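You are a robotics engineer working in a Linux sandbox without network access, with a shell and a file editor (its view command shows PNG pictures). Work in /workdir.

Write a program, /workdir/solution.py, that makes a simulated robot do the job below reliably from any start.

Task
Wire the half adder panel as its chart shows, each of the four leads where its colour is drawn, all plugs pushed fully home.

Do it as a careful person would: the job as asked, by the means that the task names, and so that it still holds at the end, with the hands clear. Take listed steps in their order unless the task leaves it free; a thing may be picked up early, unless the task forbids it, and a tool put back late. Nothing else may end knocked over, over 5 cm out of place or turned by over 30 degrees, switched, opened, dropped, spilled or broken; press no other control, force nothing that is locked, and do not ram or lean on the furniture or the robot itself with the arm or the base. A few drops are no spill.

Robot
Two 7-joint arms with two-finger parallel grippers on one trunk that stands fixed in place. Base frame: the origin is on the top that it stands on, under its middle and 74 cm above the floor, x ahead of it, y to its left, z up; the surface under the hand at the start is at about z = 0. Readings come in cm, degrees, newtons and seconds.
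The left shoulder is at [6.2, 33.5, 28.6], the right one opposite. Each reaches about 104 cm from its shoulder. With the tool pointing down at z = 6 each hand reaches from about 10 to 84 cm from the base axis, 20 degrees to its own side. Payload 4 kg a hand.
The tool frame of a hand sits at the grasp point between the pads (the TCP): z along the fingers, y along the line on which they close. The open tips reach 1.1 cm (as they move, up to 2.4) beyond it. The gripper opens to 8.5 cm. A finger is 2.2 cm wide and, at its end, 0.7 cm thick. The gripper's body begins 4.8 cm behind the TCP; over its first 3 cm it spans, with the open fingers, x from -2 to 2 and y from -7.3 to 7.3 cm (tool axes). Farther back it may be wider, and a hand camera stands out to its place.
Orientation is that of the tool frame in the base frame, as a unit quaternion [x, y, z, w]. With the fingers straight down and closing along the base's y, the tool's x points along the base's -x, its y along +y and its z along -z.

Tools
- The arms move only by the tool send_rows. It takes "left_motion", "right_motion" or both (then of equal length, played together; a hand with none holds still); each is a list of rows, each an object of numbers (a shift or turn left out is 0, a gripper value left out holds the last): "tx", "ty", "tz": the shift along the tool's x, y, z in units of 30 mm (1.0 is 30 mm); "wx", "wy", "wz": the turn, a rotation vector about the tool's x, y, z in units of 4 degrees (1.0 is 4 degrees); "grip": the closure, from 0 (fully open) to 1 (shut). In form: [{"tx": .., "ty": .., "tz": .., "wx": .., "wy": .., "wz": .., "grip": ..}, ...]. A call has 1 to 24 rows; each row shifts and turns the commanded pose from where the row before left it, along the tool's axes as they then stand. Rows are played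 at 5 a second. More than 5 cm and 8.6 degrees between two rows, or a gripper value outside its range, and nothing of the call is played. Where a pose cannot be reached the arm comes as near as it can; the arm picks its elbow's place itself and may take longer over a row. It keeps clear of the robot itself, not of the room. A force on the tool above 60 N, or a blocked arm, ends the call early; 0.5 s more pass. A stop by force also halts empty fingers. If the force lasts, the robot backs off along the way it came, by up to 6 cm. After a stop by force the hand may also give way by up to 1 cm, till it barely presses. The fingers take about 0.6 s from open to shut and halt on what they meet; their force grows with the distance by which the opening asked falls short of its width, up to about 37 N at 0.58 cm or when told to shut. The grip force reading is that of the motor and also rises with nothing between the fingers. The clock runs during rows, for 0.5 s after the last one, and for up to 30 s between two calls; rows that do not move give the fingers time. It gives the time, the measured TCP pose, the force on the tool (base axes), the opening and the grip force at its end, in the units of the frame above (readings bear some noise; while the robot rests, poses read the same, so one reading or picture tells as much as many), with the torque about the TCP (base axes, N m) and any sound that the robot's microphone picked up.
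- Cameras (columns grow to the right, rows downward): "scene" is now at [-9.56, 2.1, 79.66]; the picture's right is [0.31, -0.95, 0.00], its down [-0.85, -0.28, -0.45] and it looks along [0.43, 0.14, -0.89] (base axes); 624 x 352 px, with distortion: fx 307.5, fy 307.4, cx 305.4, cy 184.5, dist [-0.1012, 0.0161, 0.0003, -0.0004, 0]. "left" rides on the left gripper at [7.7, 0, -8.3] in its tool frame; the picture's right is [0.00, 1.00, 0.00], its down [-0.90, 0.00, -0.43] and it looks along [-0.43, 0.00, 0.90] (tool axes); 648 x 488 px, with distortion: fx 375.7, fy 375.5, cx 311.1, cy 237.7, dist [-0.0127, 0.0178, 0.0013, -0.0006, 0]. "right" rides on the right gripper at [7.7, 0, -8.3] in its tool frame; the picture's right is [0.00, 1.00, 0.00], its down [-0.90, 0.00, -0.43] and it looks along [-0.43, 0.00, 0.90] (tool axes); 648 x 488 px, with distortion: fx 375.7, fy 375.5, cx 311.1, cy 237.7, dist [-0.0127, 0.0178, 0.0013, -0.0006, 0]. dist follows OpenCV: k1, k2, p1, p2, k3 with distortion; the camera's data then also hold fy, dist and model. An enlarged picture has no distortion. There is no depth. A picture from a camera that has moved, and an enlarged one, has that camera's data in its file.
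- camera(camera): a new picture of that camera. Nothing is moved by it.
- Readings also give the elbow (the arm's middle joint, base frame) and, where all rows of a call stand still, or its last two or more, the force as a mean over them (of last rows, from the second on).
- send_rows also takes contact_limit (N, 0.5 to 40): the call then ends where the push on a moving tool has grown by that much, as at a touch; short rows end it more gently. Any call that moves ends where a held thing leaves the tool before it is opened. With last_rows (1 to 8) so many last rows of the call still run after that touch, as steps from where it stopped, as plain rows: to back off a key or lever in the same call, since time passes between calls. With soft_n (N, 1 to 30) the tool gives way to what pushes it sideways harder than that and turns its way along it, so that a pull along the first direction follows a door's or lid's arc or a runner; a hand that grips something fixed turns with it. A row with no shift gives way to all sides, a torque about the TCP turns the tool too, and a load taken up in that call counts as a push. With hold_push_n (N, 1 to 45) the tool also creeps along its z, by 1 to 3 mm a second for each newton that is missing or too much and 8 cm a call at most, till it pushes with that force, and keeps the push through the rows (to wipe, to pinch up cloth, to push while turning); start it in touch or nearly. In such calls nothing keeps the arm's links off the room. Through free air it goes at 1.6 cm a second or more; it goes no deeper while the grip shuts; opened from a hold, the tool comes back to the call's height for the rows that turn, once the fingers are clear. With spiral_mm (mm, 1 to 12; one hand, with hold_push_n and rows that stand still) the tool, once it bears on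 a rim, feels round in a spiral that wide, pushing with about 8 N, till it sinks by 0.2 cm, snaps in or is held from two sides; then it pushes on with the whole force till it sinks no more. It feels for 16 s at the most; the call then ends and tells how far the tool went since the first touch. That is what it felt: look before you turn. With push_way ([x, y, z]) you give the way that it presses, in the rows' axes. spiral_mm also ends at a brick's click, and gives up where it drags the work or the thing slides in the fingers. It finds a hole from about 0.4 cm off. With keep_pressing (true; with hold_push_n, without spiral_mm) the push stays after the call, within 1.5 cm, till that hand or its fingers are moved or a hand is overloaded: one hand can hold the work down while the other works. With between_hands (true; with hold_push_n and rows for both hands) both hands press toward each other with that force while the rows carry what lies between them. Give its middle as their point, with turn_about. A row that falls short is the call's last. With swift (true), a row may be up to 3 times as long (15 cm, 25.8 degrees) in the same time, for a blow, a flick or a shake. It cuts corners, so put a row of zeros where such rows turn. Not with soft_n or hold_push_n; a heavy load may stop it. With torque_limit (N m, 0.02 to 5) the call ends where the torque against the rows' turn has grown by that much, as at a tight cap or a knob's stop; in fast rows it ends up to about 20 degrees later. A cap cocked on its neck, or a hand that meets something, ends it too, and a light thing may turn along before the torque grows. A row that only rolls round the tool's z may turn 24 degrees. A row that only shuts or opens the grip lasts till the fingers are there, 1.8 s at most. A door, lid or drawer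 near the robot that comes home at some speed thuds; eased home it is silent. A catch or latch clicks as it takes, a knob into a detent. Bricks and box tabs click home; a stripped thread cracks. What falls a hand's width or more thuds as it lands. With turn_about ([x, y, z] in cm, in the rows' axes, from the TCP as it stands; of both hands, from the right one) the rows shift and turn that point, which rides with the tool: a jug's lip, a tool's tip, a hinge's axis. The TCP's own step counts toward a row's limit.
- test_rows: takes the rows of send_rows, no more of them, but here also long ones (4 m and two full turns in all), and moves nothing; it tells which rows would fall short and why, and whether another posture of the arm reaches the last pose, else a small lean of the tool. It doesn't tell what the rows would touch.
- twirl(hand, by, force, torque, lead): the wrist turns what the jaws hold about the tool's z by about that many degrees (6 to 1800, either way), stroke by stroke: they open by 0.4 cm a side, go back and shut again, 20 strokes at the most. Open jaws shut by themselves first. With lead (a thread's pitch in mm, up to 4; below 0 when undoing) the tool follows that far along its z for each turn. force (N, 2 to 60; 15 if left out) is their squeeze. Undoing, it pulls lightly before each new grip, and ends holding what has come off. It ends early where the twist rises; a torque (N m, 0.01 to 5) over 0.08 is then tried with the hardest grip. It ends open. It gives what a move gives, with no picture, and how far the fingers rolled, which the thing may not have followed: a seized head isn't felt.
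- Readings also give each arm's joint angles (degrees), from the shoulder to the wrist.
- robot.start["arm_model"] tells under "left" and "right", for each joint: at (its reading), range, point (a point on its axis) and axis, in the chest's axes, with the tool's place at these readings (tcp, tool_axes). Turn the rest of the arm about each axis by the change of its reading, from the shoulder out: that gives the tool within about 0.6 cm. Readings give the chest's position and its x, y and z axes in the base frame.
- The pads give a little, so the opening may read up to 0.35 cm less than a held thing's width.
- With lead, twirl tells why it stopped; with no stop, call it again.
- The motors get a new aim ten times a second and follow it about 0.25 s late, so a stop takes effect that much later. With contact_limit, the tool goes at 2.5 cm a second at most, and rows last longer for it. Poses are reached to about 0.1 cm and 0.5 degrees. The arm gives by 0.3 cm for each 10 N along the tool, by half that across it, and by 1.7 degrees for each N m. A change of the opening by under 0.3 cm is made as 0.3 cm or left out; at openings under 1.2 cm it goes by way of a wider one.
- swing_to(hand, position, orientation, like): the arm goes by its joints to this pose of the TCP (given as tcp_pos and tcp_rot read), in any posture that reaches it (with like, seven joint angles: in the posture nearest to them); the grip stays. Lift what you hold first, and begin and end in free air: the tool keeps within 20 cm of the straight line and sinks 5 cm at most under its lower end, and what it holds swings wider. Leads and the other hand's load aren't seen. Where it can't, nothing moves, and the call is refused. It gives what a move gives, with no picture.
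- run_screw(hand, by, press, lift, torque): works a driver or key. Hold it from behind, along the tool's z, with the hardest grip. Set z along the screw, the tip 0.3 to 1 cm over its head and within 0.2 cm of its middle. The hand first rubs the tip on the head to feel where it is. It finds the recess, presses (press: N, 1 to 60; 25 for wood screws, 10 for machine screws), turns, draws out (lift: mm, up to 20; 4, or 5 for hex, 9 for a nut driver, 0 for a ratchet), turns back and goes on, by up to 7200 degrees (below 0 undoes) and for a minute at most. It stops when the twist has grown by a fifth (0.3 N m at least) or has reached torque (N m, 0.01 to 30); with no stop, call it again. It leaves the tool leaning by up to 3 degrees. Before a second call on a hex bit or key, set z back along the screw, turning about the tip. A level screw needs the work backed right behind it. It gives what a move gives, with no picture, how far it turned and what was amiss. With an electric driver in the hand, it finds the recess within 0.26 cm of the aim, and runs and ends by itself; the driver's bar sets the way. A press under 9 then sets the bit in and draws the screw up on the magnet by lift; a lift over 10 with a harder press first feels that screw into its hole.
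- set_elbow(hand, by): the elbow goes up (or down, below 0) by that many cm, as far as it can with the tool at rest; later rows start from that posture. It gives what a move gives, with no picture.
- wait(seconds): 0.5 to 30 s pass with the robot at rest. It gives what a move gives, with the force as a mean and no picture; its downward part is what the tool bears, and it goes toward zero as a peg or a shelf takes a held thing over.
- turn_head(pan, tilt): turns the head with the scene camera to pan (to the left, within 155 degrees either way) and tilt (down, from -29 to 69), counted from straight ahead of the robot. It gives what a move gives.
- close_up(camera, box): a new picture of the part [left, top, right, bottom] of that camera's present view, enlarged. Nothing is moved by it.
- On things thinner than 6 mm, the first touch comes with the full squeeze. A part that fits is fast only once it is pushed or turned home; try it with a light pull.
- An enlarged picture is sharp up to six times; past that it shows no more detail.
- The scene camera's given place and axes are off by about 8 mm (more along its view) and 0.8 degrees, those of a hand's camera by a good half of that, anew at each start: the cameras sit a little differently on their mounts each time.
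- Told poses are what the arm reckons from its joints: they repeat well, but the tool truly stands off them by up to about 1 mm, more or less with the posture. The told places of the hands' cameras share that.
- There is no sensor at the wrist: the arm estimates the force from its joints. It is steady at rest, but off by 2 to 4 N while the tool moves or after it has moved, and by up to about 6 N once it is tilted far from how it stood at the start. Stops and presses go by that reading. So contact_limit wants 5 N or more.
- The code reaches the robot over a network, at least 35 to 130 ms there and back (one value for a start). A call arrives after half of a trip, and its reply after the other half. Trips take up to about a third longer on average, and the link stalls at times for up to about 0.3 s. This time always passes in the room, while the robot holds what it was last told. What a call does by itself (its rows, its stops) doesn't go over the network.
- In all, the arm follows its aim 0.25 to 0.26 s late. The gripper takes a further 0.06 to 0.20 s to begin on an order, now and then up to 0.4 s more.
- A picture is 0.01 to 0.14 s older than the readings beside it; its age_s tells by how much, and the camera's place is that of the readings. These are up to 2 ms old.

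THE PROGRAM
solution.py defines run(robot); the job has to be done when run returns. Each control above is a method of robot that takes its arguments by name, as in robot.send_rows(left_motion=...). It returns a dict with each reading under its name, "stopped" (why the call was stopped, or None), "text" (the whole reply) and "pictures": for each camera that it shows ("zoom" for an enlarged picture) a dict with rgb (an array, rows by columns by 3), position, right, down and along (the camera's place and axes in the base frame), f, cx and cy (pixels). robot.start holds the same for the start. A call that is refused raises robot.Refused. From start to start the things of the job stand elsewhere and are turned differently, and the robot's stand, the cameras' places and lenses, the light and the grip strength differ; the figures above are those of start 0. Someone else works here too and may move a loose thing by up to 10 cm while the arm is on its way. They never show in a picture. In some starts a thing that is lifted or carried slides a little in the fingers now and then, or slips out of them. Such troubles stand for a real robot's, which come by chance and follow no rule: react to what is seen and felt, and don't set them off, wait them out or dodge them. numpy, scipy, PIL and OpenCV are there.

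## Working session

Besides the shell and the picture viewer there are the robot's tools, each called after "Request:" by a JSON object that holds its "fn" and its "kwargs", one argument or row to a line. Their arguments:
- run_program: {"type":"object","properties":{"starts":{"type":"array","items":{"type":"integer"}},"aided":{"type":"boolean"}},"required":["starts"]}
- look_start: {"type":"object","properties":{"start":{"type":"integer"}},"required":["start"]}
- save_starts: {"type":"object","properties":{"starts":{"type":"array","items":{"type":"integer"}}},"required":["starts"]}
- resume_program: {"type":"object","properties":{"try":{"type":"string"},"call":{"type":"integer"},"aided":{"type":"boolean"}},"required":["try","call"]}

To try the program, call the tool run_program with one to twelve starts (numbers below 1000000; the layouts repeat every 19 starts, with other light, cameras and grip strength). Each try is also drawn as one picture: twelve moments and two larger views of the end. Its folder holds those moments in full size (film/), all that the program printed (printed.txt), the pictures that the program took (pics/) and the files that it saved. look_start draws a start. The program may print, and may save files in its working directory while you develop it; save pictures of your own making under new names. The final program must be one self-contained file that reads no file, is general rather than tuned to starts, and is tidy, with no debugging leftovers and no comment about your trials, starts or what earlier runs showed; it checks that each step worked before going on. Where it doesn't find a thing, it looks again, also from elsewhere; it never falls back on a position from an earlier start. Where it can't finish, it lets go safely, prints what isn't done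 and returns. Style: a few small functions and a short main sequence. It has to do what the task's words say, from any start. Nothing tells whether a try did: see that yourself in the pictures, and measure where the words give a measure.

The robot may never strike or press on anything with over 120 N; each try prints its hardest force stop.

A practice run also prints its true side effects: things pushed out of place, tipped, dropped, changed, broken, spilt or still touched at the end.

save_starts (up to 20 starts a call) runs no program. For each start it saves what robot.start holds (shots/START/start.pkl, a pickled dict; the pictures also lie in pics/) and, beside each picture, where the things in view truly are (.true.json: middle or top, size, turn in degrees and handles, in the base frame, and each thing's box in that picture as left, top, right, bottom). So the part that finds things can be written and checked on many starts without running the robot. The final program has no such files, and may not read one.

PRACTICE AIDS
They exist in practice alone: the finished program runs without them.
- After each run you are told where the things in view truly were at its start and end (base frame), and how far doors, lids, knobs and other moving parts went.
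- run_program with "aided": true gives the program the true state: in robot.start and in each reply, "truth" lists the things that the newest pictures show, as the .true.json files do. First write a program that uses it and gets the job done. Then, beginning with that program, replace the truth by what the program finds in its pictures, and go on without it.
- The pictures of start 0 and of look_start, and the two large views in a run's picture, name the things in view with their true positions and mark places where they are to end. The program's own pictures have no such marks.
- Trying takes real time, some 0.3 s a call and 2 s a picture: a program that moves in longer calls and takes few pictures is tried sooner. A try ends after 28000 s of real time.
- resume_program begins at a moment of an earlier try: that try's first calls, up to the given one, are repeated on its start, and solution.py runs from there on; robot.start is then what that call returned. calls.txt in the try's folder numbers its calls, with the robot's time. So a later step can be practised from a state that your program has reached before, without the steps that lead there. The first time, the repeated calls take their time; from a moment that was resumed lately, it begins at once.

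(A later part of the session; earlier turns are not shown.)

```bash
cd /workdir; ls; wc -l src/*.py; cat src/0_head.py src/1_vision.py
```

```text
build.sh
dev
pics
runs
shots
solution.py
src
src_v1
src_v2
start0
  126 src/0_head.py
  276 src/1_vision.py
  330 src/2_arms.py
  502 src/3_task.py
 1234 total
"""Wires the half adder panel as its chart shows.

A plug that lies flat is taken with the hand leaning by about 45 degrees, so that a quarter turn
stands it upright with the hand leaning the other way and its camera facing pin and socket.
Lengths are in cm and angles in degrees. A pose is a 4 x 4 matrix in the base frame. A plug's
frame sits in the middle of its body's front face, with z along the pin.
"""
from contextlib import suppress
from functools import reduce
from itertools import islice, product

import cv2
import numpy as np
from scipy.ndimage import map_coordinates
from scipy.optimize import least_squares, linear_sum_assignment
from scipy.sparse import csr_matrix
from scipy.sparse.csgraph import dijkstra
from scipy.spatial.transform import Rotation

EX, EY, UP = np.eye(3)
RANDOM = np.random.default_rng(0)

# The panel, from the middle of its sockets: the input column, then the gate column, far to near.
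SOCKETS = np.array([[x, y, 0.0] for y in (4.2, -4.2) for x in (5.4, 2.2, -2.2, -5.4)])
SOCKET_NAMES = ["A upper", "A lower", "B upper", "B lower", "XOR upper", "XOR lower", "AND upper", "AND lower"]
ORDER = (4, 0, 1, 5, 2, 6, 7, 3)
SOCKET_RADIUS = 0.73
PANEL_TOP = 3.4

# The chart leans back and draws the sockets enlarged.
CHART_SLOPE, CHART_SCALE = 62.0, 1.49

# Each lead's colour as log(red / green) and log(blue / green), after white balance.
HUES = {"red": (1.45, -0.1), "yellow": (0.27, -1.8), "blue": (-0.55, 0.75), "green": (-1.0, -0.6)}

# The plug: its pin's length, and its eight-sided body as (z, half the width across flats).
PIN = 1.4
BODY = np.array([[r * np.cos(a) / np.cos(np.pi / 8), r * np.sin(a) / np.cos(np.pi / 8), z]
                 for z, r in ((0.0, 0.55), (-0.08, 0.61), (-2.7, 0.61), (-3.0, 0.42))
                 for a in np.pi / 8 + np.arange(8) * np.pi / 4])
MIDDLE = np.array([0, 0, -1.5])
OUTLINE_POINTS = 72
CORD_REACH = 26.0

PIN_DOWN = np.diag([1.0, -1.0, -1.0])

# Boxes, from the table under the sockets' middle: table, two walls, panel, and the kit next to it.
# The table's lies a little low, since the fingertips may come close to it.
FIXTURES = np.array([[(-99, -199, -50), (99, 99, -0.5)], [(-99, 30.3, -50), (99, 99, 199)],
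                     [(46, -199, -50), (99, 99, 199)], [(-8.2, -12.9, -50), (8.2, 8.95, PANEL_TOP)],
                     [(-20, -99, -50), (99, -37, 7.5)], [(-20, -99, -50), (99, -48, 14)], [(19, -99, -50), (99, -38, 28)]])
MAST = [((0, 0, 0), (0, 0, 6), 5.0), ((6.7, 0, 9.3), (-8, 0, 13.3), 4.0), ((0, 0, 12), (-15, 0, 70), 3.0),
        ((-15, 0, 74), (-10, 2, 80), 9.0)]

# Balls that enclose the hand: x, y, z and radius in the tool frame.
HAND_BALLS = np.array([(x, side * y, z, r) for side in (1, -1) for x, y, z, r in (
    (-0.75, 1.45, 2.0, 0.35), (0.75, 1.45, 2.0, 0.35), (-0.45, 1.8, 1.2, 0.7), (0.45, 1.8, 1.2, 0.7),
    (-0.45, 1.8, 0.1, 0.7), (0.45, 1.8, 0.1, 0.7), (0, 1.9, -1.6, 1.4), (0, 2.8, -4, 2.0), (0, 4.7, -6.8, 1.9),
    (0, 1.6, -6.8, 2.4), (5.6, 2.4, -15.4, 2.6))]
    + [(0, 0, z, r) for z, r in ((-10.5, 4.2), (-15, 4.7), (-20, 4.8), (-25.5, 5.3), (-31, 5.8))]
    + [(8.35, 0, -10, 2.0), (5.5, 0, -11.5, 1.8), (-4, 0, -10.5, 2.6)])
# Balls that enclose the arm: joint, share of the link beyond it, offset along the joint's axis, and radius.
ARM_BALLS = ([(1, share, 0, 6.3) for share in (0.35, 0.55, 0.8)] + [(3, share, 0, 5.8) for share in (0.25, 0.5, 0.75)]
             + [(joint, 0, side * offset, r) for joint, offset, r in ((3, 3.3, 6.2), (5, 4.2, 4.6)) for side in (1, -1)])

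JAWS_OPEN = 0.76
FINGER_TIP = np.array([[-1.1, 0, 2.35], [1.1, 0, 2.35]])
CAMERA_AT = np.array([7.7, 0.0, -8.3])
HOVER, TRAVEL_FLOOR = 13.8, 10.5
LONGEST_SWING = np.array([60, 50, 60, 50, 80, 60, 130])
STIFFNESS = 50.0
SWITCH_COST = 80
LOOKOUTS = (-19, 16, 0, -32, 25)
TRIES, ROUNDS = 4, 3


class Setback(Exception):
    """A step did not work; the caller may look again and start over."""


# ---------------------------------------------------------------- geometry

def unit(v):
    return v / np.linalg.norm(v, axis=-1, keepdims=True)


def turn(axis, degrees):
    """Rotation matrices about one axis, for any array of angles."""
    angle = np.radians(np.asarray(degrees, float))[..., None, None]
    cross = np.cross(np.eye(3), axis)
    return np.eye(3) + np.sin(angle) * cross + (1 - np.cos(angle)) * (cross @ cross)


def pose(position=(0, 0, 0), rotation=np.eye(3)):
    matrix = np.eye(4)
    matrix[:3, :3], matrix[:3, 3] = rotation, position
    return matrix


def nudge(x):
    """The pose of a shift followed by a rotation vector."""
    return pose(x[:3], Rotation.from_rotvec(x[3:6], degrees=True).as_matrix())


def place(frame, points):
    return np.asarray(points, float) @ frame[:3, :3].T + frame[:3, 3]


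def shifted(frame, by):
    return pose(frame[:3, 3] + by, frame[:3, :3])


def axes_of(z, y):
    """The rotation with this z axis and its y axis as near to y as can be."""
    x = unit(np.cross(y, z))
    return np.stack([x, np.cross(z, x), z], -1)


def segment_distance(points, a, b):
    along = np.clip((points - a) @ (b - a) / ((b - a) @ (b - a)), 0, 1)
    return np.linalg.norm(points - a - along[..., None] * (b - a), axis=-1)


def circle(count):
    return turn(UP, np.arange(count) * 360 / count) @ EX


# ---------------------------------------------------------------- vision

class View:
    """A picture and the camera that took it; mount corrects where that sits on its hand."""

    def __init__(self, picture, white=(1, 1, 1), hand=np.eye(4), mount=np.eye(4)):
        self.picture, self.hand = picture, hand
        self.rgb = picture["rgb"].astype(np.float32) / np.float32(white)
        told = pose(picture["position"], np.stack([picture[k] for k in ("right", "down", "along")], 1))
        self.on_hand = np.linalg.inv(hand) @ told
        self.remount(mount)
        self.focal = np.array([picture["f"], picture.get("fy", picture["f"])])
        self.centre = np.array([picture["cx"], picture["cy"]])
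        self.dist = np.array(picture.get("dist", np.zeros(5)), float)
        self.smooth = cv2.GaussianBlur(self.rgb, (0, 0), 0.8)
        self.tints = {}

    def remount(self, mount):
        self.frame = self.hand @ self.on_hand @ mount
        self.eye = self.frame[:3, 3]

    def pixels(self, points):
        local = (points - self.eye) @ self.frame[:3, :3]
        x, y = np.moveaxis(np.clip(local[..., :2] / np.maximum(local[..., 2:], 0.1), -1.5, 1.5), -1, 0)
        k1, k2, p1, p2, _ = self.dist
        r = x * x + y * y
        gain = 1 + k1 * r + k2 * r * r + 2 * p1 * y + 2 * p2 * x
        return self.centre + self.focal * np.stack([x * gain + p2 * r, y * gain + p1 * r], -1)

    def ray(self, pixel):
        x, y = cv2.undistortPoints(((pixel - self.centre) / self.focal).reshape(1, 1, 2), np.eye(3), self.dist).ravel()
        return unit(self.frame[:3, :3] @ [x, y, 1])

    def scale(self, point):
        """Pixels per cm at a point."""
        return self.focal[0] / max((point - self.eye) @ self.frame[:3, 2], 1.0)

    def shows(self, points):
        pixels = self.pixels(points)
        return ((pixels > 2) & (pixels < np.array(self.rgb.shape[1::-1]) - 3)).all(-1)

    def sample(self, image, points):
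        return read_pixels(image, self.pixels(points))

    def tint(self, colour=None):
        """Per pixel, 0 to 1: how surely it has that lead's colour, or that of any lead."""
        if colour is None:
            return reduce(np.maximum, map(self.tint, HUES))
        if colour not in self.tints:
            hue = np.array(HUES[colour], np.float32)
            chroma = np.log((self.smooth[..., ::2] + 4) / (self.smooth[..., 1:2] + 4))
            along, aside = chroma @ hue / (hue @ hue), np.abs(chroma @ [hue[1], -hue[0]]) / (hue @ hue)
            self.tints[colour] = (np.clip((along - 0.25) / 0.25, 0, 1) * (aside < 0.42 * along)).astype(np.float32)
        return self.tints[colour]


def read_pixels(image, pixels):
    return map_coordinates(image, [pixels[..., 1], pixels[..., 0]], order=1)


def match_dots(view, image, dots, radius, tilt, xs, ys):
    """Where a pattern of bright dots, standing on the table's top, best fits an image: score and pose."""
    rim = np.vstack([0.6 * radius * circle(6), 1.45 * radius * circle(6)])
    pattern = (dots[:, None] + rim @ tilt.T).reshape(-1, 3)
    wanted = unit(np.tile(np.repeat([1.0, -1.0], 6), len(dots)))

    def best(spots, yaws):
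        scores = []
        for yaw in yaws:
            seen = view.sample(image, spots[:, None] + pattern @ turn(UP, yaw).T)
            seen -= seen.mean(1, keepdims=True)
            scores.append(seen @ wanted / (np.linalg.norm(seen, axis=1) + 0.3 * image.std()))
        i, j = np.unravel_index(np.argmax(scores), (len(yaws), len(spots)))
        return scores[i][j], spots[j], yaws[i]

    def grid(x, y):
        return np.stack(np.meshgrid(x, y, 0.0), -1).reshape(-1, 3)

    _, spot, yaw = best(grid(np.arange(*xs, 0.6 * radius), np.arange(*ys, 0.6 * radius)), np.arange(-18, 19, 4.5))
    fine = np.linspace(-0.6, 0.6, 9) * radius
    score, spot, yaw = best(spot + grid(fine, fine), yaw + np.arange(-4, 4.1, 0.5))
    return score, pose(spot, turn(UP, yaw))


def find_panel(view, xs=(15, 45), ys=(-20, 45), levels=(PANEL_TOP,)):
    """The pose of the middle of the sockets, on whichever level it seems to be, or None."""
    darkness = 255 - view.smooth.max(2)
    matches = [match_dots(view, darkness, SOCKETS + level * UP, SOCKET_RADIUS, np.eye(3), xs, ys) for level in levels]
    best = np.argmax([score for score, _ in matches])
    return shifted(matches[best][1], levels[best] * UP) if matches[best][0] > 0.7 else None


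def white_of(view, panel):
    """The camera's colour cast, from the bare strip between the two columns of sockets."""
    strip = place(panel, np.mgrid[-6:6:20j, -2:2:7j, 0:1].T.reshape(-1, 3))
    white = np.array([np.median(view.sample(view.picture["rgb"][..., i].astype(float), strip)) for i in range(3)])
    return white / white[1]


def read_chart(view, panel):
    """The pose of the chart's foot and the colour it draws at each socket, or None."""
    tilt = turn(EY, -CHART_SLOPE)
    dots = (CHART_SCALE * SOCKETS + [14.6, 3.3, 0]) @ tilt.T
    x, y = panel[:2, 3]
    score, foot = match_dots(view, view.tint(), dots, 1.0, tilt, (x + 8, x + 36), (y - 25, y + 25))
    spots = place(foot, dots[:, None] + 0.5 * circle(8) @ tilt.T)
    ends = 2 * list(HUES)
    shares = np.array([view.sample(view.tint(colour), spots).mean(1) for colour in ends]).T
    sockets, chosen = linear_sum_assignment(-shares)
    # Seven dots settle the eighth, which a cord may cover.
    if score > 0.55 and np.sum(shares[sockets, chosen] > 0.5) >= 7:
        return foot, [ends[i] for i in chosen]
    return None


def socket_middle(view, guess):
    """The middle of a socket's dark ring on the level of the guess, or None if it isn't seen clearly."""
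    spokes, radii = circle(48), np.linspace(0.45, 1.0, 40)
    for _ in range(3):
        points = guess + spokes[:, None] * radii[:, None]
        light = view.sample(view.rgb.max(2), points)
        dark, bright = np.percentile(light, [15, 80])
        edges = 0.45 + 0.55 * np.clip((bright - light) / (bright - dark + 1e-6), 0, 1).mean(1)
        fit = least_squares(lambda x: spokes[:, :2] @ x[:2] + x[2] - edges, [0, 0, SOCKET_RADIUS],
                            loss="cauchy", f_scale=0.02)
        guess = guess + [*fit.x[:2], 0]
    clear = np.mean(np.abs(fit.fun) < 0.04) > 0.65 and abs(fit.x[2] - SOCKET_RADIUS) < 0.06
    return guess if clear and bright > 1.6 * dark and view.shows(points).all() else None


def fit_mount(views, guess):
    """From several views of the sockets: how the camera sits off its told place, and the panel's pose."""
    sightings = []
    for view in views:
        view.remount(np.eye(4))
        rough = find_panel(view, guess[0, 3] + [-4, 4], guess[1, 3] + [-4, 4], PANEL_TOP + np.linspace(-2.4, 2.4, 7))
        found = [] if rough is None else [(s, socket_middle(view, place(rough, s))) for s in SOCKETS]
        found = [(s, view.pixels(middle)) for s, middle in found if middle is not None]
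        if len(found) >= 4:
            sightings.append((view, *map(np.array, zip(*found))))
    if len(sightings) < 5:
        return None

    def misfit(x):
        errors = [x[:6], [(x[8] - PANEL_TOP) * 40]]
        for view, sockets, pixels in sightings:
            view.remount(nudge(x))
            errors.append((view.pixels(sockets @ turn(UP, x[9]).T + x[6:9]) - pixels).ravel())
        return np.concatenate(errors)

    fit = least_squares(misfit, [0] * 6 + [*guess[:3, 3], 0], loss="soft_l1")
    return (nudge(fit.x), pose(fit.x[6:9], turn(UP, fit.x[9]))) if np.median(np.abs(fit.fun)) < 1 else None


def outline(view, colour, plug, reach):
    """Looks for the body's outline within reach of where this pose puts it.

    Gives the model's points that found an edge, the edges and their normals.
    """
    corners = view.pixels(place(plug, BODY))
    hull = cv2.convexHull(corners.astype(np.float32), returnPoints=False).ravel()
    closed = np.append(hull, hull[0])
    run = np.append(0, np.cumsum(np.linalg.norm(np.diff(corners[closed], axis=0), axis=1)))
    at = (np.arange(OUTLINE_POINTS) + 0.5) / OUTLINE_POINTS * run[-1]
    side = np.searchsorted(run, at) - 1
    a, b = closed[side], closed[side + 1]
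    points = BODY[a] + ((at - run[side]) / (run[side + 1] - run[side]))[:, None] * (BODY[b] - BODY[a])
    normals = unit(corners[b] - corners[a]) @ [[0, -1], [1, 0]]
    starts, scale = view.pixels(place(plug, points)), view.scale(plug[:3, 3])
    steps = np.arange(-reach * scale - 1, reach * scale + 1.01, 0.25)

    def profile(image, offset):
        return read_pixels(image, starts[:, None] + normals[:, None] * (steps + offset)[:, None])

    gap, tint = max(2.0, 0.04 * scale), view.tint(colour)
    red, blue = HUES[colour]
    contrast = view.smooth @ np.float32([red, -red - blue, blue])
    drop = (profile(contrast, -1) - profile(contrast, 1)) * np.clip(profile(tint, -gap) - profile(tint, gap) - 0.4, 0, 0.3)
    drop *= np.exp(-0.5 * (steps / steps[-1]) ** 2)
    found = (drop.max(1) > 0) & view.shows(place(plug, points))
    edges = starts + normals * steps[drop.argmax(1)][:, None]
    return points[found], edges[found], normals[found]


def fit_plug(views, colour, guess, slack=(1.0, 1.0, 1.0, 15.0, 15.0)):
    """Fits a plug's pose to its outline; slack is how far it may be off in its own x, y, z and turns.

    Gives the pose and, for each view, the share of the outline that agrees with it. The last unknown
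    is how much stouter the body looks, from blur or from how it is rolled.
    """
    def moved(x):
        return guess @ pose(MIDDLE) @ nudge(np.append(x[:5], 0)) @ pose(-MIDDLE)

    def gaps(x):
        plug = moved(x)
        for view, (points, edges, normals) in zip(views, outlines):
            scale = view.scale(plug[:3, 3])
            yield (((view.pixels(place(plug, points)) - edges) * normals).sum(1) + x[5] * scale) / (0.7 + 0.012 * scale)

    def misfit(x):
        gap = np.concatenate(list(gaps(x)))
        return np.append(0.4 * gap / (1 + (gap / max(1.0, 8 * reach)) ** 2) ** 0.45, x / slack)

    x, slack = np.zeros(6), np.append(slack, 0.03)
    for reach in (0.45, 0.45, 0.2, 0.1):
        outlines = [outline(view, colour, moved(x), reach) for view in views]
        x = least_squares(misfit, x, x_scale=slack, max_nfev=20).x
    return moved(x), np.array([np.sum(np.abs(gap) < 2) / OUTLINE_POINTS for gap in gaps(x)])


def likeness(views, colour, middles, pins):
    """How well plugs with these middles and pin directions match the colour in the views, up to 1."""
    marks = np.array([(z, side, 1 / 15) for z in (-1.2, -0.6, 0, 0.6, 1.1) for side in (-0.35, 0, 0.35)]
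                     + [(z, side, -1 / 20) for z in (-1.0, 0, 1.0) for side in (-0.9, 0.9)]
                     + [(1.9, side, -1 / 12) for side in (-0.35, 0, 0.35)]
                     + [(-1.95, side, -1 / 20) for side in (-0.55, 0.55)]
                     + [(z, 0, 1 / 8) for z in (-1.8, -2.1)])
    total = 0
    for view in views:
        across = unit(np.cross(pins, middles - view.eye))
        points = middles[:, None] + marks[:, :1] * pins[:, None] + marks[:, 1:2] * across[:, None]
        total = total + view.sample(view.tint(colour), points) @ marks[:, 2] / 1.25
    return total / len(views)


def thick_spots(view, colour):
    """Pixels where the colour is as wide as a plug's body, which a cord is not."""
    scale = view.focal[0] / (view.eye[2] - 2) * abs(view.frame[2, 2])
    mask = cv2.morphologyEx((view.tint(colour) > 0.5).astype(np.uint8), cv2.MORPH_CLOSE, np.ones((3, 3)))
    depth = cv2.distanceTransform(mask, cv2.DIST_L2, 5)
    count, labels, stats, _ = cv2.connectedComponentsWithStats((depth > 0.33 * scale).astype(np.uint8))
    for i in range(1, count):
        area = stats[i, cv2.CC_STAT_AREA] / scale ** 2
        if 0.25 < area < 9:
            spots = np.argwhere(labels == i)[:, ::-1].astype(float)
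            yield spots.mean(0)
            if area > 2.2:
                yield from spots[np.linspace(0, len(spots) - 1, 8).astype(int)[1:-1]]


def find_plugs(views, colour):
    """Rough poses of the plugs of one colour that some views show, the likeliest first."""
    pins = (turn(UP, np.arange(0, 360, 15))[:, None] @ turn(EY, [-25, 0, 25, 50, 75]) @ EX).reshape(-1, 3)
    heights, found, plugs = np.arange(0.6, 7, 0.5), [], []
    for view, spot in [(view, spot) for view in views for spot in thick_spots(view, colour)]:
        ray = view.ray(spot)
        middles = view.eye + ray * ((heights - view.eye[2]) / min(ray[2], -0.1))[:, None]
        tried = np.repeat(middles, len(pins), 0), np.tile(pins, (len(middles), 1))
        for spread in (0.5, 0.3, 0.15, 0.08, 0.04):
            scores = likeness(views, colour, *tried) - 0.04 * np.abs(tried[1][:, 2]) - 0.015 * np.abs(tried[0][:, 2] - 0.6)
            middle, pin = (np.repeat(part[np.argsort(-scores)[:8]], 60, 0) for part in tried)
            tried = (middle + RANDOM.normal(0, spread, middle.shape), unit(pin + RANDOM.normal(0, spread / 2, pin.shape)))
        found.append((scores.max(), middle[0], pin[0]))
    for score, middle, pin in sorted(found, key=lambda hit: -hit[0]):
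        apart = [np.linalg.norm(np.cross(place(plug, MIDDLE) - middle, unit(middle - view.eye)))
                 for plug in plugs for view in views]
        if score > 0.6 and min(apart, default=9) > 1.6:
            plugs.append(lying_pose(middle + 1.5 * pin, pin))
    return plugs


def settled(plug, eye):
    """Where a plug that seems to lie about on the table really lies, along the line of sight from this eye."""
    middle, pin = place(plug, MIDDLE), plug[:3, 2]
    pin = unit(pin * [1, 1, abs(pin[2]) > 0.05])
    gap = place(lying_pose(middle + 1.5 * pin, pin), np.vstack([BODY, (PIN + 0.1) * UP]))[:, 2].min()
    if gap > 0.3:
        return lying_pose(plug[:3, 3], plug[:3, 2])
    return lying_pose(middle + 1.5 * pin - gap * (eye - middle) / (eye - middle)[2], pin)


def lying_pose(face, pin):
    """A plug's pose with its y axis level and its x axis upward."""
    return pose(face, axes_of(pin, np.cross(pin, UP) + 1e-9 * EY))
```

```bash
cd /workdir; cat src/2_arms.py
```

```text
# ---------------------------------------------------------------- the room and the arms

class Room:
    """What is known of the bench, and so what the arms must keep clear of."""

    def __init__(self):
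        self.panel, self.chart = None, None
        self.loose = {colour: [] for colour in HUES}
        self.seated, self.views, self.setbacks = {}, [], 0

    def whim(self, count):
        """Random extra costs that grow with the setbacks in a row, so that a new try goes another way."""
        return 50 * self.setbacks * RANDOM.random(count)

    def socket(self, index):
        return place(self.panel, SOCKETS[index])

    def anchor(self, colour):
        """Where a lead's cord leaves its first plug, once that is plugged in."""
        return next((self.socket(index) + 4 * UP for index, seated in self.seated.items() if seated == colour), None)

    def is_loose(self, plug):
        """Whether what looks like a plug is neither plugged in nor part of the chart or the kit."""
        middle = place(plug, MIDDLE)
        in_socket = any(np.linalg.norm((middle - self.socket(index))[:2]) < 0.9 for index in self.seated)
        return not in_socket and middle[2] < 8 and self.distance(middle, []) > -0.5

    def note(self, views, colour, plugs):
        """Replaces the loose plugs of one colour that these views should show by those that they do show."""
        unseen = [plug for plug in self.loose[colour] if not all(view.shows(place(plug, MIDDLE)) for view in views)]
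        self.loose[colour] = [plug for plug in plugs if self.is_loose(plug)] + unseen

    def hides(self, socket, eye):
        """Whether a plug that is plugged in stands between a socket and an eye."""
        return any(segment_distance(self.socket(index)[:2], socket[:2], eye[:2]) < 1.5 for index in self.seated)

    def is_bare(self, points):
        """Whether the latest views show no lead at any of these points."""
        return np.min([view.sample(view.tint(), points) for view in self.views], 0).max() < 0.5

    def boxes(self):
        """Frame, low corner and high corner of the table, walls, panel, neighbouring kit and chart."""
        table = pose(self.panel[:3, 3] - PANEL_TOP * UP)
        chart = pose([12, 0, 0]) if self.chart is None else self.chart
        half_width = 40 if self.chart is None else 22.5
        return [(table, *corners) for corners in FIXTURES] + [
            (table @ chart @ pose(rotation=turn(EY, -CHART_SLOPE)), (0, -half_width, -15), (31, half_width, 1))]

    def rods(self, but=None):
        """Ends and radius of the mast's parts and of every known plug."""
        plugs = [plug for plugs in self.loose.values() for plug in plugs if plug is not but]
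        plugs += [pose(self.socket(index), PIN_DOWN) for index in self.seated]
        return MAST + [(*place(plug, [[0, 0, -0.2], [0, 0, -3.1]]), 0.62) for plug in plugs]

    def distance(self, points, rods):
        gaps = [segment_distance(points, np.array(a), np.array(b)) - radius for a, b, radius in rods]
        for frame, low, high in self.boxes():
            local = place(np.linalg.inv(frame), points)
            out = np.maximum(low - local, local - high)
            gaps.append(np.linalg.norm(np.maximum(out, 0), axis=-1) + np.minimum(out.max(-1), 0))
        return reduce(np.minimum, gaps)


class Kinematics:
    """An arm's joints. Postures are rows of seven joint angles."""

    def __init__(self, start, side):
        model = start["arm_model"][side]
        self.at, self.axes = np.array(model["at"]), unit(np.array(model["axis"]))
        self.limits = np.array(model["range"], float).T
        self.points = np.array(model["point"] + [model["tcp"]]) + start["chest position"]
        self.tool = Rotation.from_quat(start[f"{side}_tcp_rot"]).as_matrix()
        self.signs = np.array([-1, 1, 1, 1, 1, 1, 1] if side == "left" else [1, 1, -1, 1, -1, 1, -1])
        self.shoulder = np.append(self.points[0, :2], self.points[1, 2])
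        self.lengths = np.linalg.norm(np.diff(self.points[1::2], axis=0), axis=1)

    def forward(self, q):
        """Points on the joints' axes and the TCP, the tool's rotation, and the joints' axes."""
        rotation = np.broadcast_to(np.eye(3), q.shape[:-1] + (3, 3))
        points, axes = [np.broadcast_to(self.points[0], q.shape[:-1] + (3,))], []
        for j, axis in enumerate(self.axes):
            axes.append(rotation @ axis)
            rotation = rotation @ turn(axis, q[..., j] - self.at[j])
            points.append(points[-1] + rotation @ (self.points[j + 1] - self.points[j]))
        return np.stack(points, -2), rotation @ self.tool, np.stack(axes, -2)

    def slack(self, q):
        return np.minimum(q - self.limits[0], self.limits[1] - q).min(-1)

    def postures(self, target):
        """Postures that roughly reach a pose, for a range of places of the elbow."""
        upper, fore, hand = self.lengths
        to_wrist = place(target, [0, 0, -hand]) - self.shoulder
        span, way = np.linalg.norm(to_wrist), unit(to_wrist)
        along = (upper ** 2 - fore ** 2 + span ** 2) / (2 * span)
        if abs(along) > upper - 1:
            return np.zeros((0, 7))
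        aside = turn(way, np.arange(-70, 71, 10)) @ unit(UP - way * way[2])
        elbow = along * way + np.sqrt(upper ** 2 - along ** 2) * aside
        u, f = unit(elbow), unit(to_wrist - elbow)
        hinge = np.cross(u, f)
        first = Rotation.from_matrix(axes_of(u, hinge)).as_euler("ZYZ", degrees=True)
        last = Rotation.from_matrix(axes_of(f, hinge).swapaxes(1, 2) @ target[:3, :3]).as_euler("ZYZ", degrees=True)
        bend = np.degrees(np.arccos((u * f).sum(-1)))[:, None]
        q = np.vstack([np.hstack([a, bend, b + [0, 0, 180]])
                       for a in (first, first * [1, -1, 1] + [180, 0, 180])
                       for b in (last, last * [1, -1, 1] + [180, 0, 180])])
        q = (q * self.signs + 180) % 360 - 180
        return q[self.slack(q) > 4]

    def refine(self, q, position, rotation=None):
        """Brings postures to a position, and to a rotation if given, by the least joint motion."""
        for _ in range(3):
            points, tool, axes = self.forward(q)
            effect, error = np.cross(axes, points[:, 7:] - points[:, :7]), position - points[:, 7]
            if rotation is not None:
                effect = np.concatenate([effect, 20 * axes], -1)
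                error = np.hstack([error, 20 * Rotation.from_matrix(rotation @ tool.swapaxes(1, 2)).as_rotvec()])
            damped = effect.swapaxes(1, 2) @ effect + np.eye(error.shape[1])
            q = q + np.degrees(effect @ np.linalg.solve(damped, error[..., None]))[..., 0]
        return q


class Arm(Kinematics):
    """One arm with its camera: plans clear of the room, moves and looks."""

    def __init__(self, robot, side, readings, room):
        super().__init__(robot.start, side)
        self.robot, self.side, self.readings, self.room = robot, side, readings, room
        self.other, self.parked, self.hold, self.heard = None, False, None, ""
        self.lens = View(robot.start["pictures"][side], hand=self.tcp)
        self.mount, self.white = np.eye(4), np.ones(3)

    def reading(self, name):
        return np.array(self.readings[f"{self.side}_{name}"], float)

    @property
    def q(self):
        return self.reading("joint angles")

    @property
    def tcp(self):
        return pose(self.reading("tcp_pos"), Rotation.from_quat(self.reading("tcp_rot")).as_matrix())

    @property
    def plug(self):
        """The pose of the held plug."""
        return self.tcp @ np.linalg.inv(self.hold)

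    @property
    def has_plug(self):
        return 1.05 < self.reading("gripper_width") < 1.45

    # Planning

    def clearance(self, q, rods):
        """For each posture, the least gap of the fingertips and that of all the rest."""
        points, tool, axes = self.forward(q)
        links = [points[:, j] + share * (points[:, j + 2] - points[:, j]) + offset * axes[:, j]
                 for j, share, offset, _ in ARM_BALLS]
        balls = np.concatenate([points[:, 7:] + HAND_BALLS[:, :3] @ tool.swapaxes(1, 2), np.stack(links, 1)], 1)
        columns = [(arm.shoulder * [1, 1, 0], arm.shoulder, 5.2) for arm in (self, self.other)]
        gaps = self.room.distance(balls, rods + columns) - np.append(HAND_BALLS[:, 3], [r for *_, r in ARM_BALLS])
        tips = np.append(HAND_BALLS[:, 3] < 1, np.zeros(len(ARM_BALLS), bool))
        return gaps[:, tips].min(1), gaps[:, ~tips].min(1)

    def rods(self):
        points = self.forward(self.q)[0]
        return [(points[a], points[a + 2], radius) for a, radius in ((1, 7), (3, 6.5), (5, 10))]

    def stances(self, paths, but=None):
        """For some paths of poses: postures from which rows can follow one, their costs, and which it is."""
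        found = [(np.zeros((0, 7)), np.zeros(0), np.zeros(0, int))]
        rods = self.room.rods(but) + (self.other.rods() if self.other.parked else [])
        for index, poses in enumerate(paths):
            trail = [self.postures(poses[0])]
            if not len(trail[0]):
                continue
            for target in poses:
                trail.append(self.refine(trail[-1], target[:3, 3], target[:3, :3]))
            trail = np.array(trail[1:])
            tips, rest = np.reshape(self.clearance(np.vstack(trail), rods), (2, len(poses), -1)).min(1)
            slack, drift = self.slack(trail).min(0), np.abs(trail - trail[0]).max((0, 2))
            awkward = 200 * self.forward(trail[-1])[2][:, 3, 2] ** 2 + 0.3 * np.abs(trail[-1, :, 2])
            tight = 150 * np.maximum(0, 0.5 - tips) + 60 * np.maximum(0, 1.5 - rest) + 4 * np.maximum(0, 15 - slack)
            good = (tips > 0) & (rest > 0) & (slack > 5) & (drift < 40)
            found.append((trail[0, good], (tight + awkward)[good], np.full(good.sum(), index)))
        return [np.concatenate(part) for part in zip(*found)]

    def has_room(self, positions):
        """For each position, whether the hand fits there, turned as it is."""
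        q = self.refine(np.tile(self.q, (len(positions), 1)), positions, self.tcp[:3, :3])
        return (np.minimum(*self.clearance(q, self.room.rods())) > 0) & (self.slack(q) > 2)

    def leeway(self, q, anchor):
        """For each posture on a journey, the least of the arm's gaps and of the slack of a cord that is tied."""
        tcps = self.forward(q)[0][:, 7]
        gaps = np.minimum(self.clearance(q, self.room.rods() + self.other.rods())[1], tcps[:, 2] - TRAVEL_FLOOR)
        return gaps if anchor is None else np.minimum(gaps, CORD_REACH - np.linalg.norm(tcps - anchor, axis=1))

    def can_swing(self, start, goal, anchor):
        q = np.linspace(start, goal, 12)
        gaps, heights = self.leeway(q, anchor), self.forward(q)[0][:, 7, 2]
        return gaps.min() > min(0, gaps[0] - 0.2) and heights.min() > heights[[0, -1]].min() - 4

    def scatter(self, goals, spread, anchor):
        """Clear postures on the way to some goals, drawn at random, with the TCP near the straight line."""
        ends = RANDOM.choice(goals, 500)
        share, bend = RANDOM.random((500, 1)), spread * RANDOM.random((500, 1))
        line = (1 - share) * self.tcp[:3, 3] + share * self.forward(ends)[0][:, 7]
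        q = (1 - share) * self.q + share * ends + bend * RANDOM.normal(0, 25, (500, 7))
        q = self.refine(q, line + bend * RANDOM.normal([0, 0, 6], 6, (500, 3)))
        return q[(self.slack(q) > 3) & (self.leeway(q, anchor) > 0.3)]

    def route(self, goals, costs, anchor):
        """The cheapest chain of clear swings to any of the goals: its postures and which goal it is."""
        ranking = np.argsort(costs + effort(self.q, goals))
        for spread in (0.5, 1, 1.3, 1.6, 2, 2) if len(goals) else ():
            chosen = ranking[:int(30 * spread ** 3) + 2]
            nodes = np.vstack([goals[chosen], self.scatter(goals[chosen], spread, anchor), self.q])
            links = (effort(nodes[:, None], nodes) + 25) * (np.abs(nodes[:, None] - nodes) < LONGEST_SWING).all(-1)
            for _ in range(100):
                totals, before = dijkstra(csr_matrix(links), indices=len(nodes) - 1, return_predecessors=True)
                chain = [np.argmin(totals[:len(chosen)] + costs[chosen])]
                while before[chain[0]] >= 0:
                    chain.insert(0, before[chain[0]])
                if len(chain) == 1:
                    break
                blocked = [(a, b) for a, b in zip(chain, chain[1:]) if not self.can_swing(nodes[a], nodes[b], anchor)]
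                if not blocked:
                    return nodes[chain[1:]], chosen[chain[-1]]
                links[tuple(zip(*blocked))] = 0
        raise Setback(f"the {self.side} arm has no clear way")

    # Moving

    def call(self, control, **arguments):
        try:
            reply = getattr(self.robot, control)(**arguments)
        except self.robot.Refused as refusal:
            raise Setback(f"{control} was refused: {refusal}") from None
        self.readings.update(reply)
        self.heard += str(reply.get("heard") or "")
        return reply

    def swing(self, q):
        """Swings to a posture; tells whether the robot found a way there."""
        points, tool, _ = self.forward(q)
        try:
            stop = self.call("swing_to", hand=self.side, position=points[7].tolist(), like=q.tolist(),
                             orientation=Rotation.from_matrix(tool).as_quat().tolist())["stopped"]
        except Setback:
            return False
        self.parked = False
        if stop:
            raise Setback(f"the {self.side} arm was stopped: {stop}")
        return True

    def travel(self, goals, costs, indices, anchor=None):
        """Goes to the cheapest of the stances to which there is a clear route; gives its path's index."""
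        costs = costs + self.room.whim(len(goals))
        for _ in range(5):
            waypoints, best = self.route(goals, costs, anchor)
            if all(map(self.swing, waypoints)):
                return indices[best]
            costs = costs + 400 * (effort(goals[best], goals) < 60)
        raise Setback(f"the {self.side} arm finds no way")

    def visit(self, paths, anchor=None, penalties=0):
        """Goes to the first pose of whichever path suits best, with the other arm out of the way; gives the path."""
        self.other.park()
        goals, costs, indices = self.stances(paths)
        return paths[self.travel(goals, costs + np.broadcast_to(penalties, len(paths))[indices], indices, anchor)]

    def park(self):
        if not self.parked:
            spot = [46, min(1.2 * self.shoulder[1], self.room.panel[1, 3] + 16), 70]
            goals, costs, indices = self.stances([[pose(spot, turn(EY, 125) @ turn(UP, roll))] for roll in range(0, 360, 30)])
            self.travel(goals, 10 * costs, indices)
            self.parked = True

    def move(self, target, step=3.0, **limits):
        """Goes straight to a pose by rows; tells why it was stopped, if it was."""
        change = np.linalg.inv(self.tcp) @ target
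        spin = Rotation.from_matrix(change[:3, :3]).as_rotvec(degrees=True)
        count = 1 + int(max(np.linalg.norm(change[:3, 3]) / step, np.linalg.norm(spin) / 7))
        shifts = Rotation.from_rotvec(np.outer(-np.arange(count) / count, spin), degrees=True).apply(change[:3, 3])
        rows = [dict(zip(("tx", "ty", "tz", "wx", "wy", "wz"), (np.append(shift / 3, spin / 4) / count).tolist()))
                for shift in shifts]
        for first in range(0, count, 24):
            stop = self.call("send_rows", **{f"{self.side}_motion": rows[first:first + 24]}, **limits)["stopped"]
            if stop:
                return stop
        return None

    def shift(self, by, step=3.0, **limits):
        return self.move(shifted(self.tcp, by), step, **limits)

    def grip(self, closure):
        self.call("send_rows", **{f"{self.side}_motion": [{"grip": closure}]})

    def look(self, at, zoom):
        """A picture from the hand, enlarged round a point."""
        self.lens.remount(self.mount)
        if zoom == 1:
            picture = self.call("camera", camera=self.side)["pictures"][self.side]
        else:
            size = np.array(self.lens.rgb.shape[1::-1])
            middle = self.lens.pixels(place(self.lens.hand @ np.linalg.inv(self.tcp), at))
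            corner = np.clip(middle - size / zoom / 2, 0, size - size / zoom)
            box = np.append(corner, corner + size / zoom).astype(int).tolist()
            picture = self.call("close_up", camera=self.side, box=box)["pictures"]["zoom"]
        return View(picture, self.white, self.tcp, self.mount)

    def look_along(self, paths, at, zoom):
        """Views of a point from each pose of whichever path suits best."""
        path = self.visit(paths)
        views = [self.look(at, zoom)]
        for target in path[1:]:
            if self.move(target):
                raise Setback(f"the {self.side} arm was stopped")
            views.append(self.look(at, zoom))
        return views


def effort(start, goal):
    """How far the joints have to go, the heavy ones counting more."""
    return np.linalg.norm((goal - start) * [1, 1.5, 1, 1, 0.7, 0.7, 0.6], axis=-1)
```

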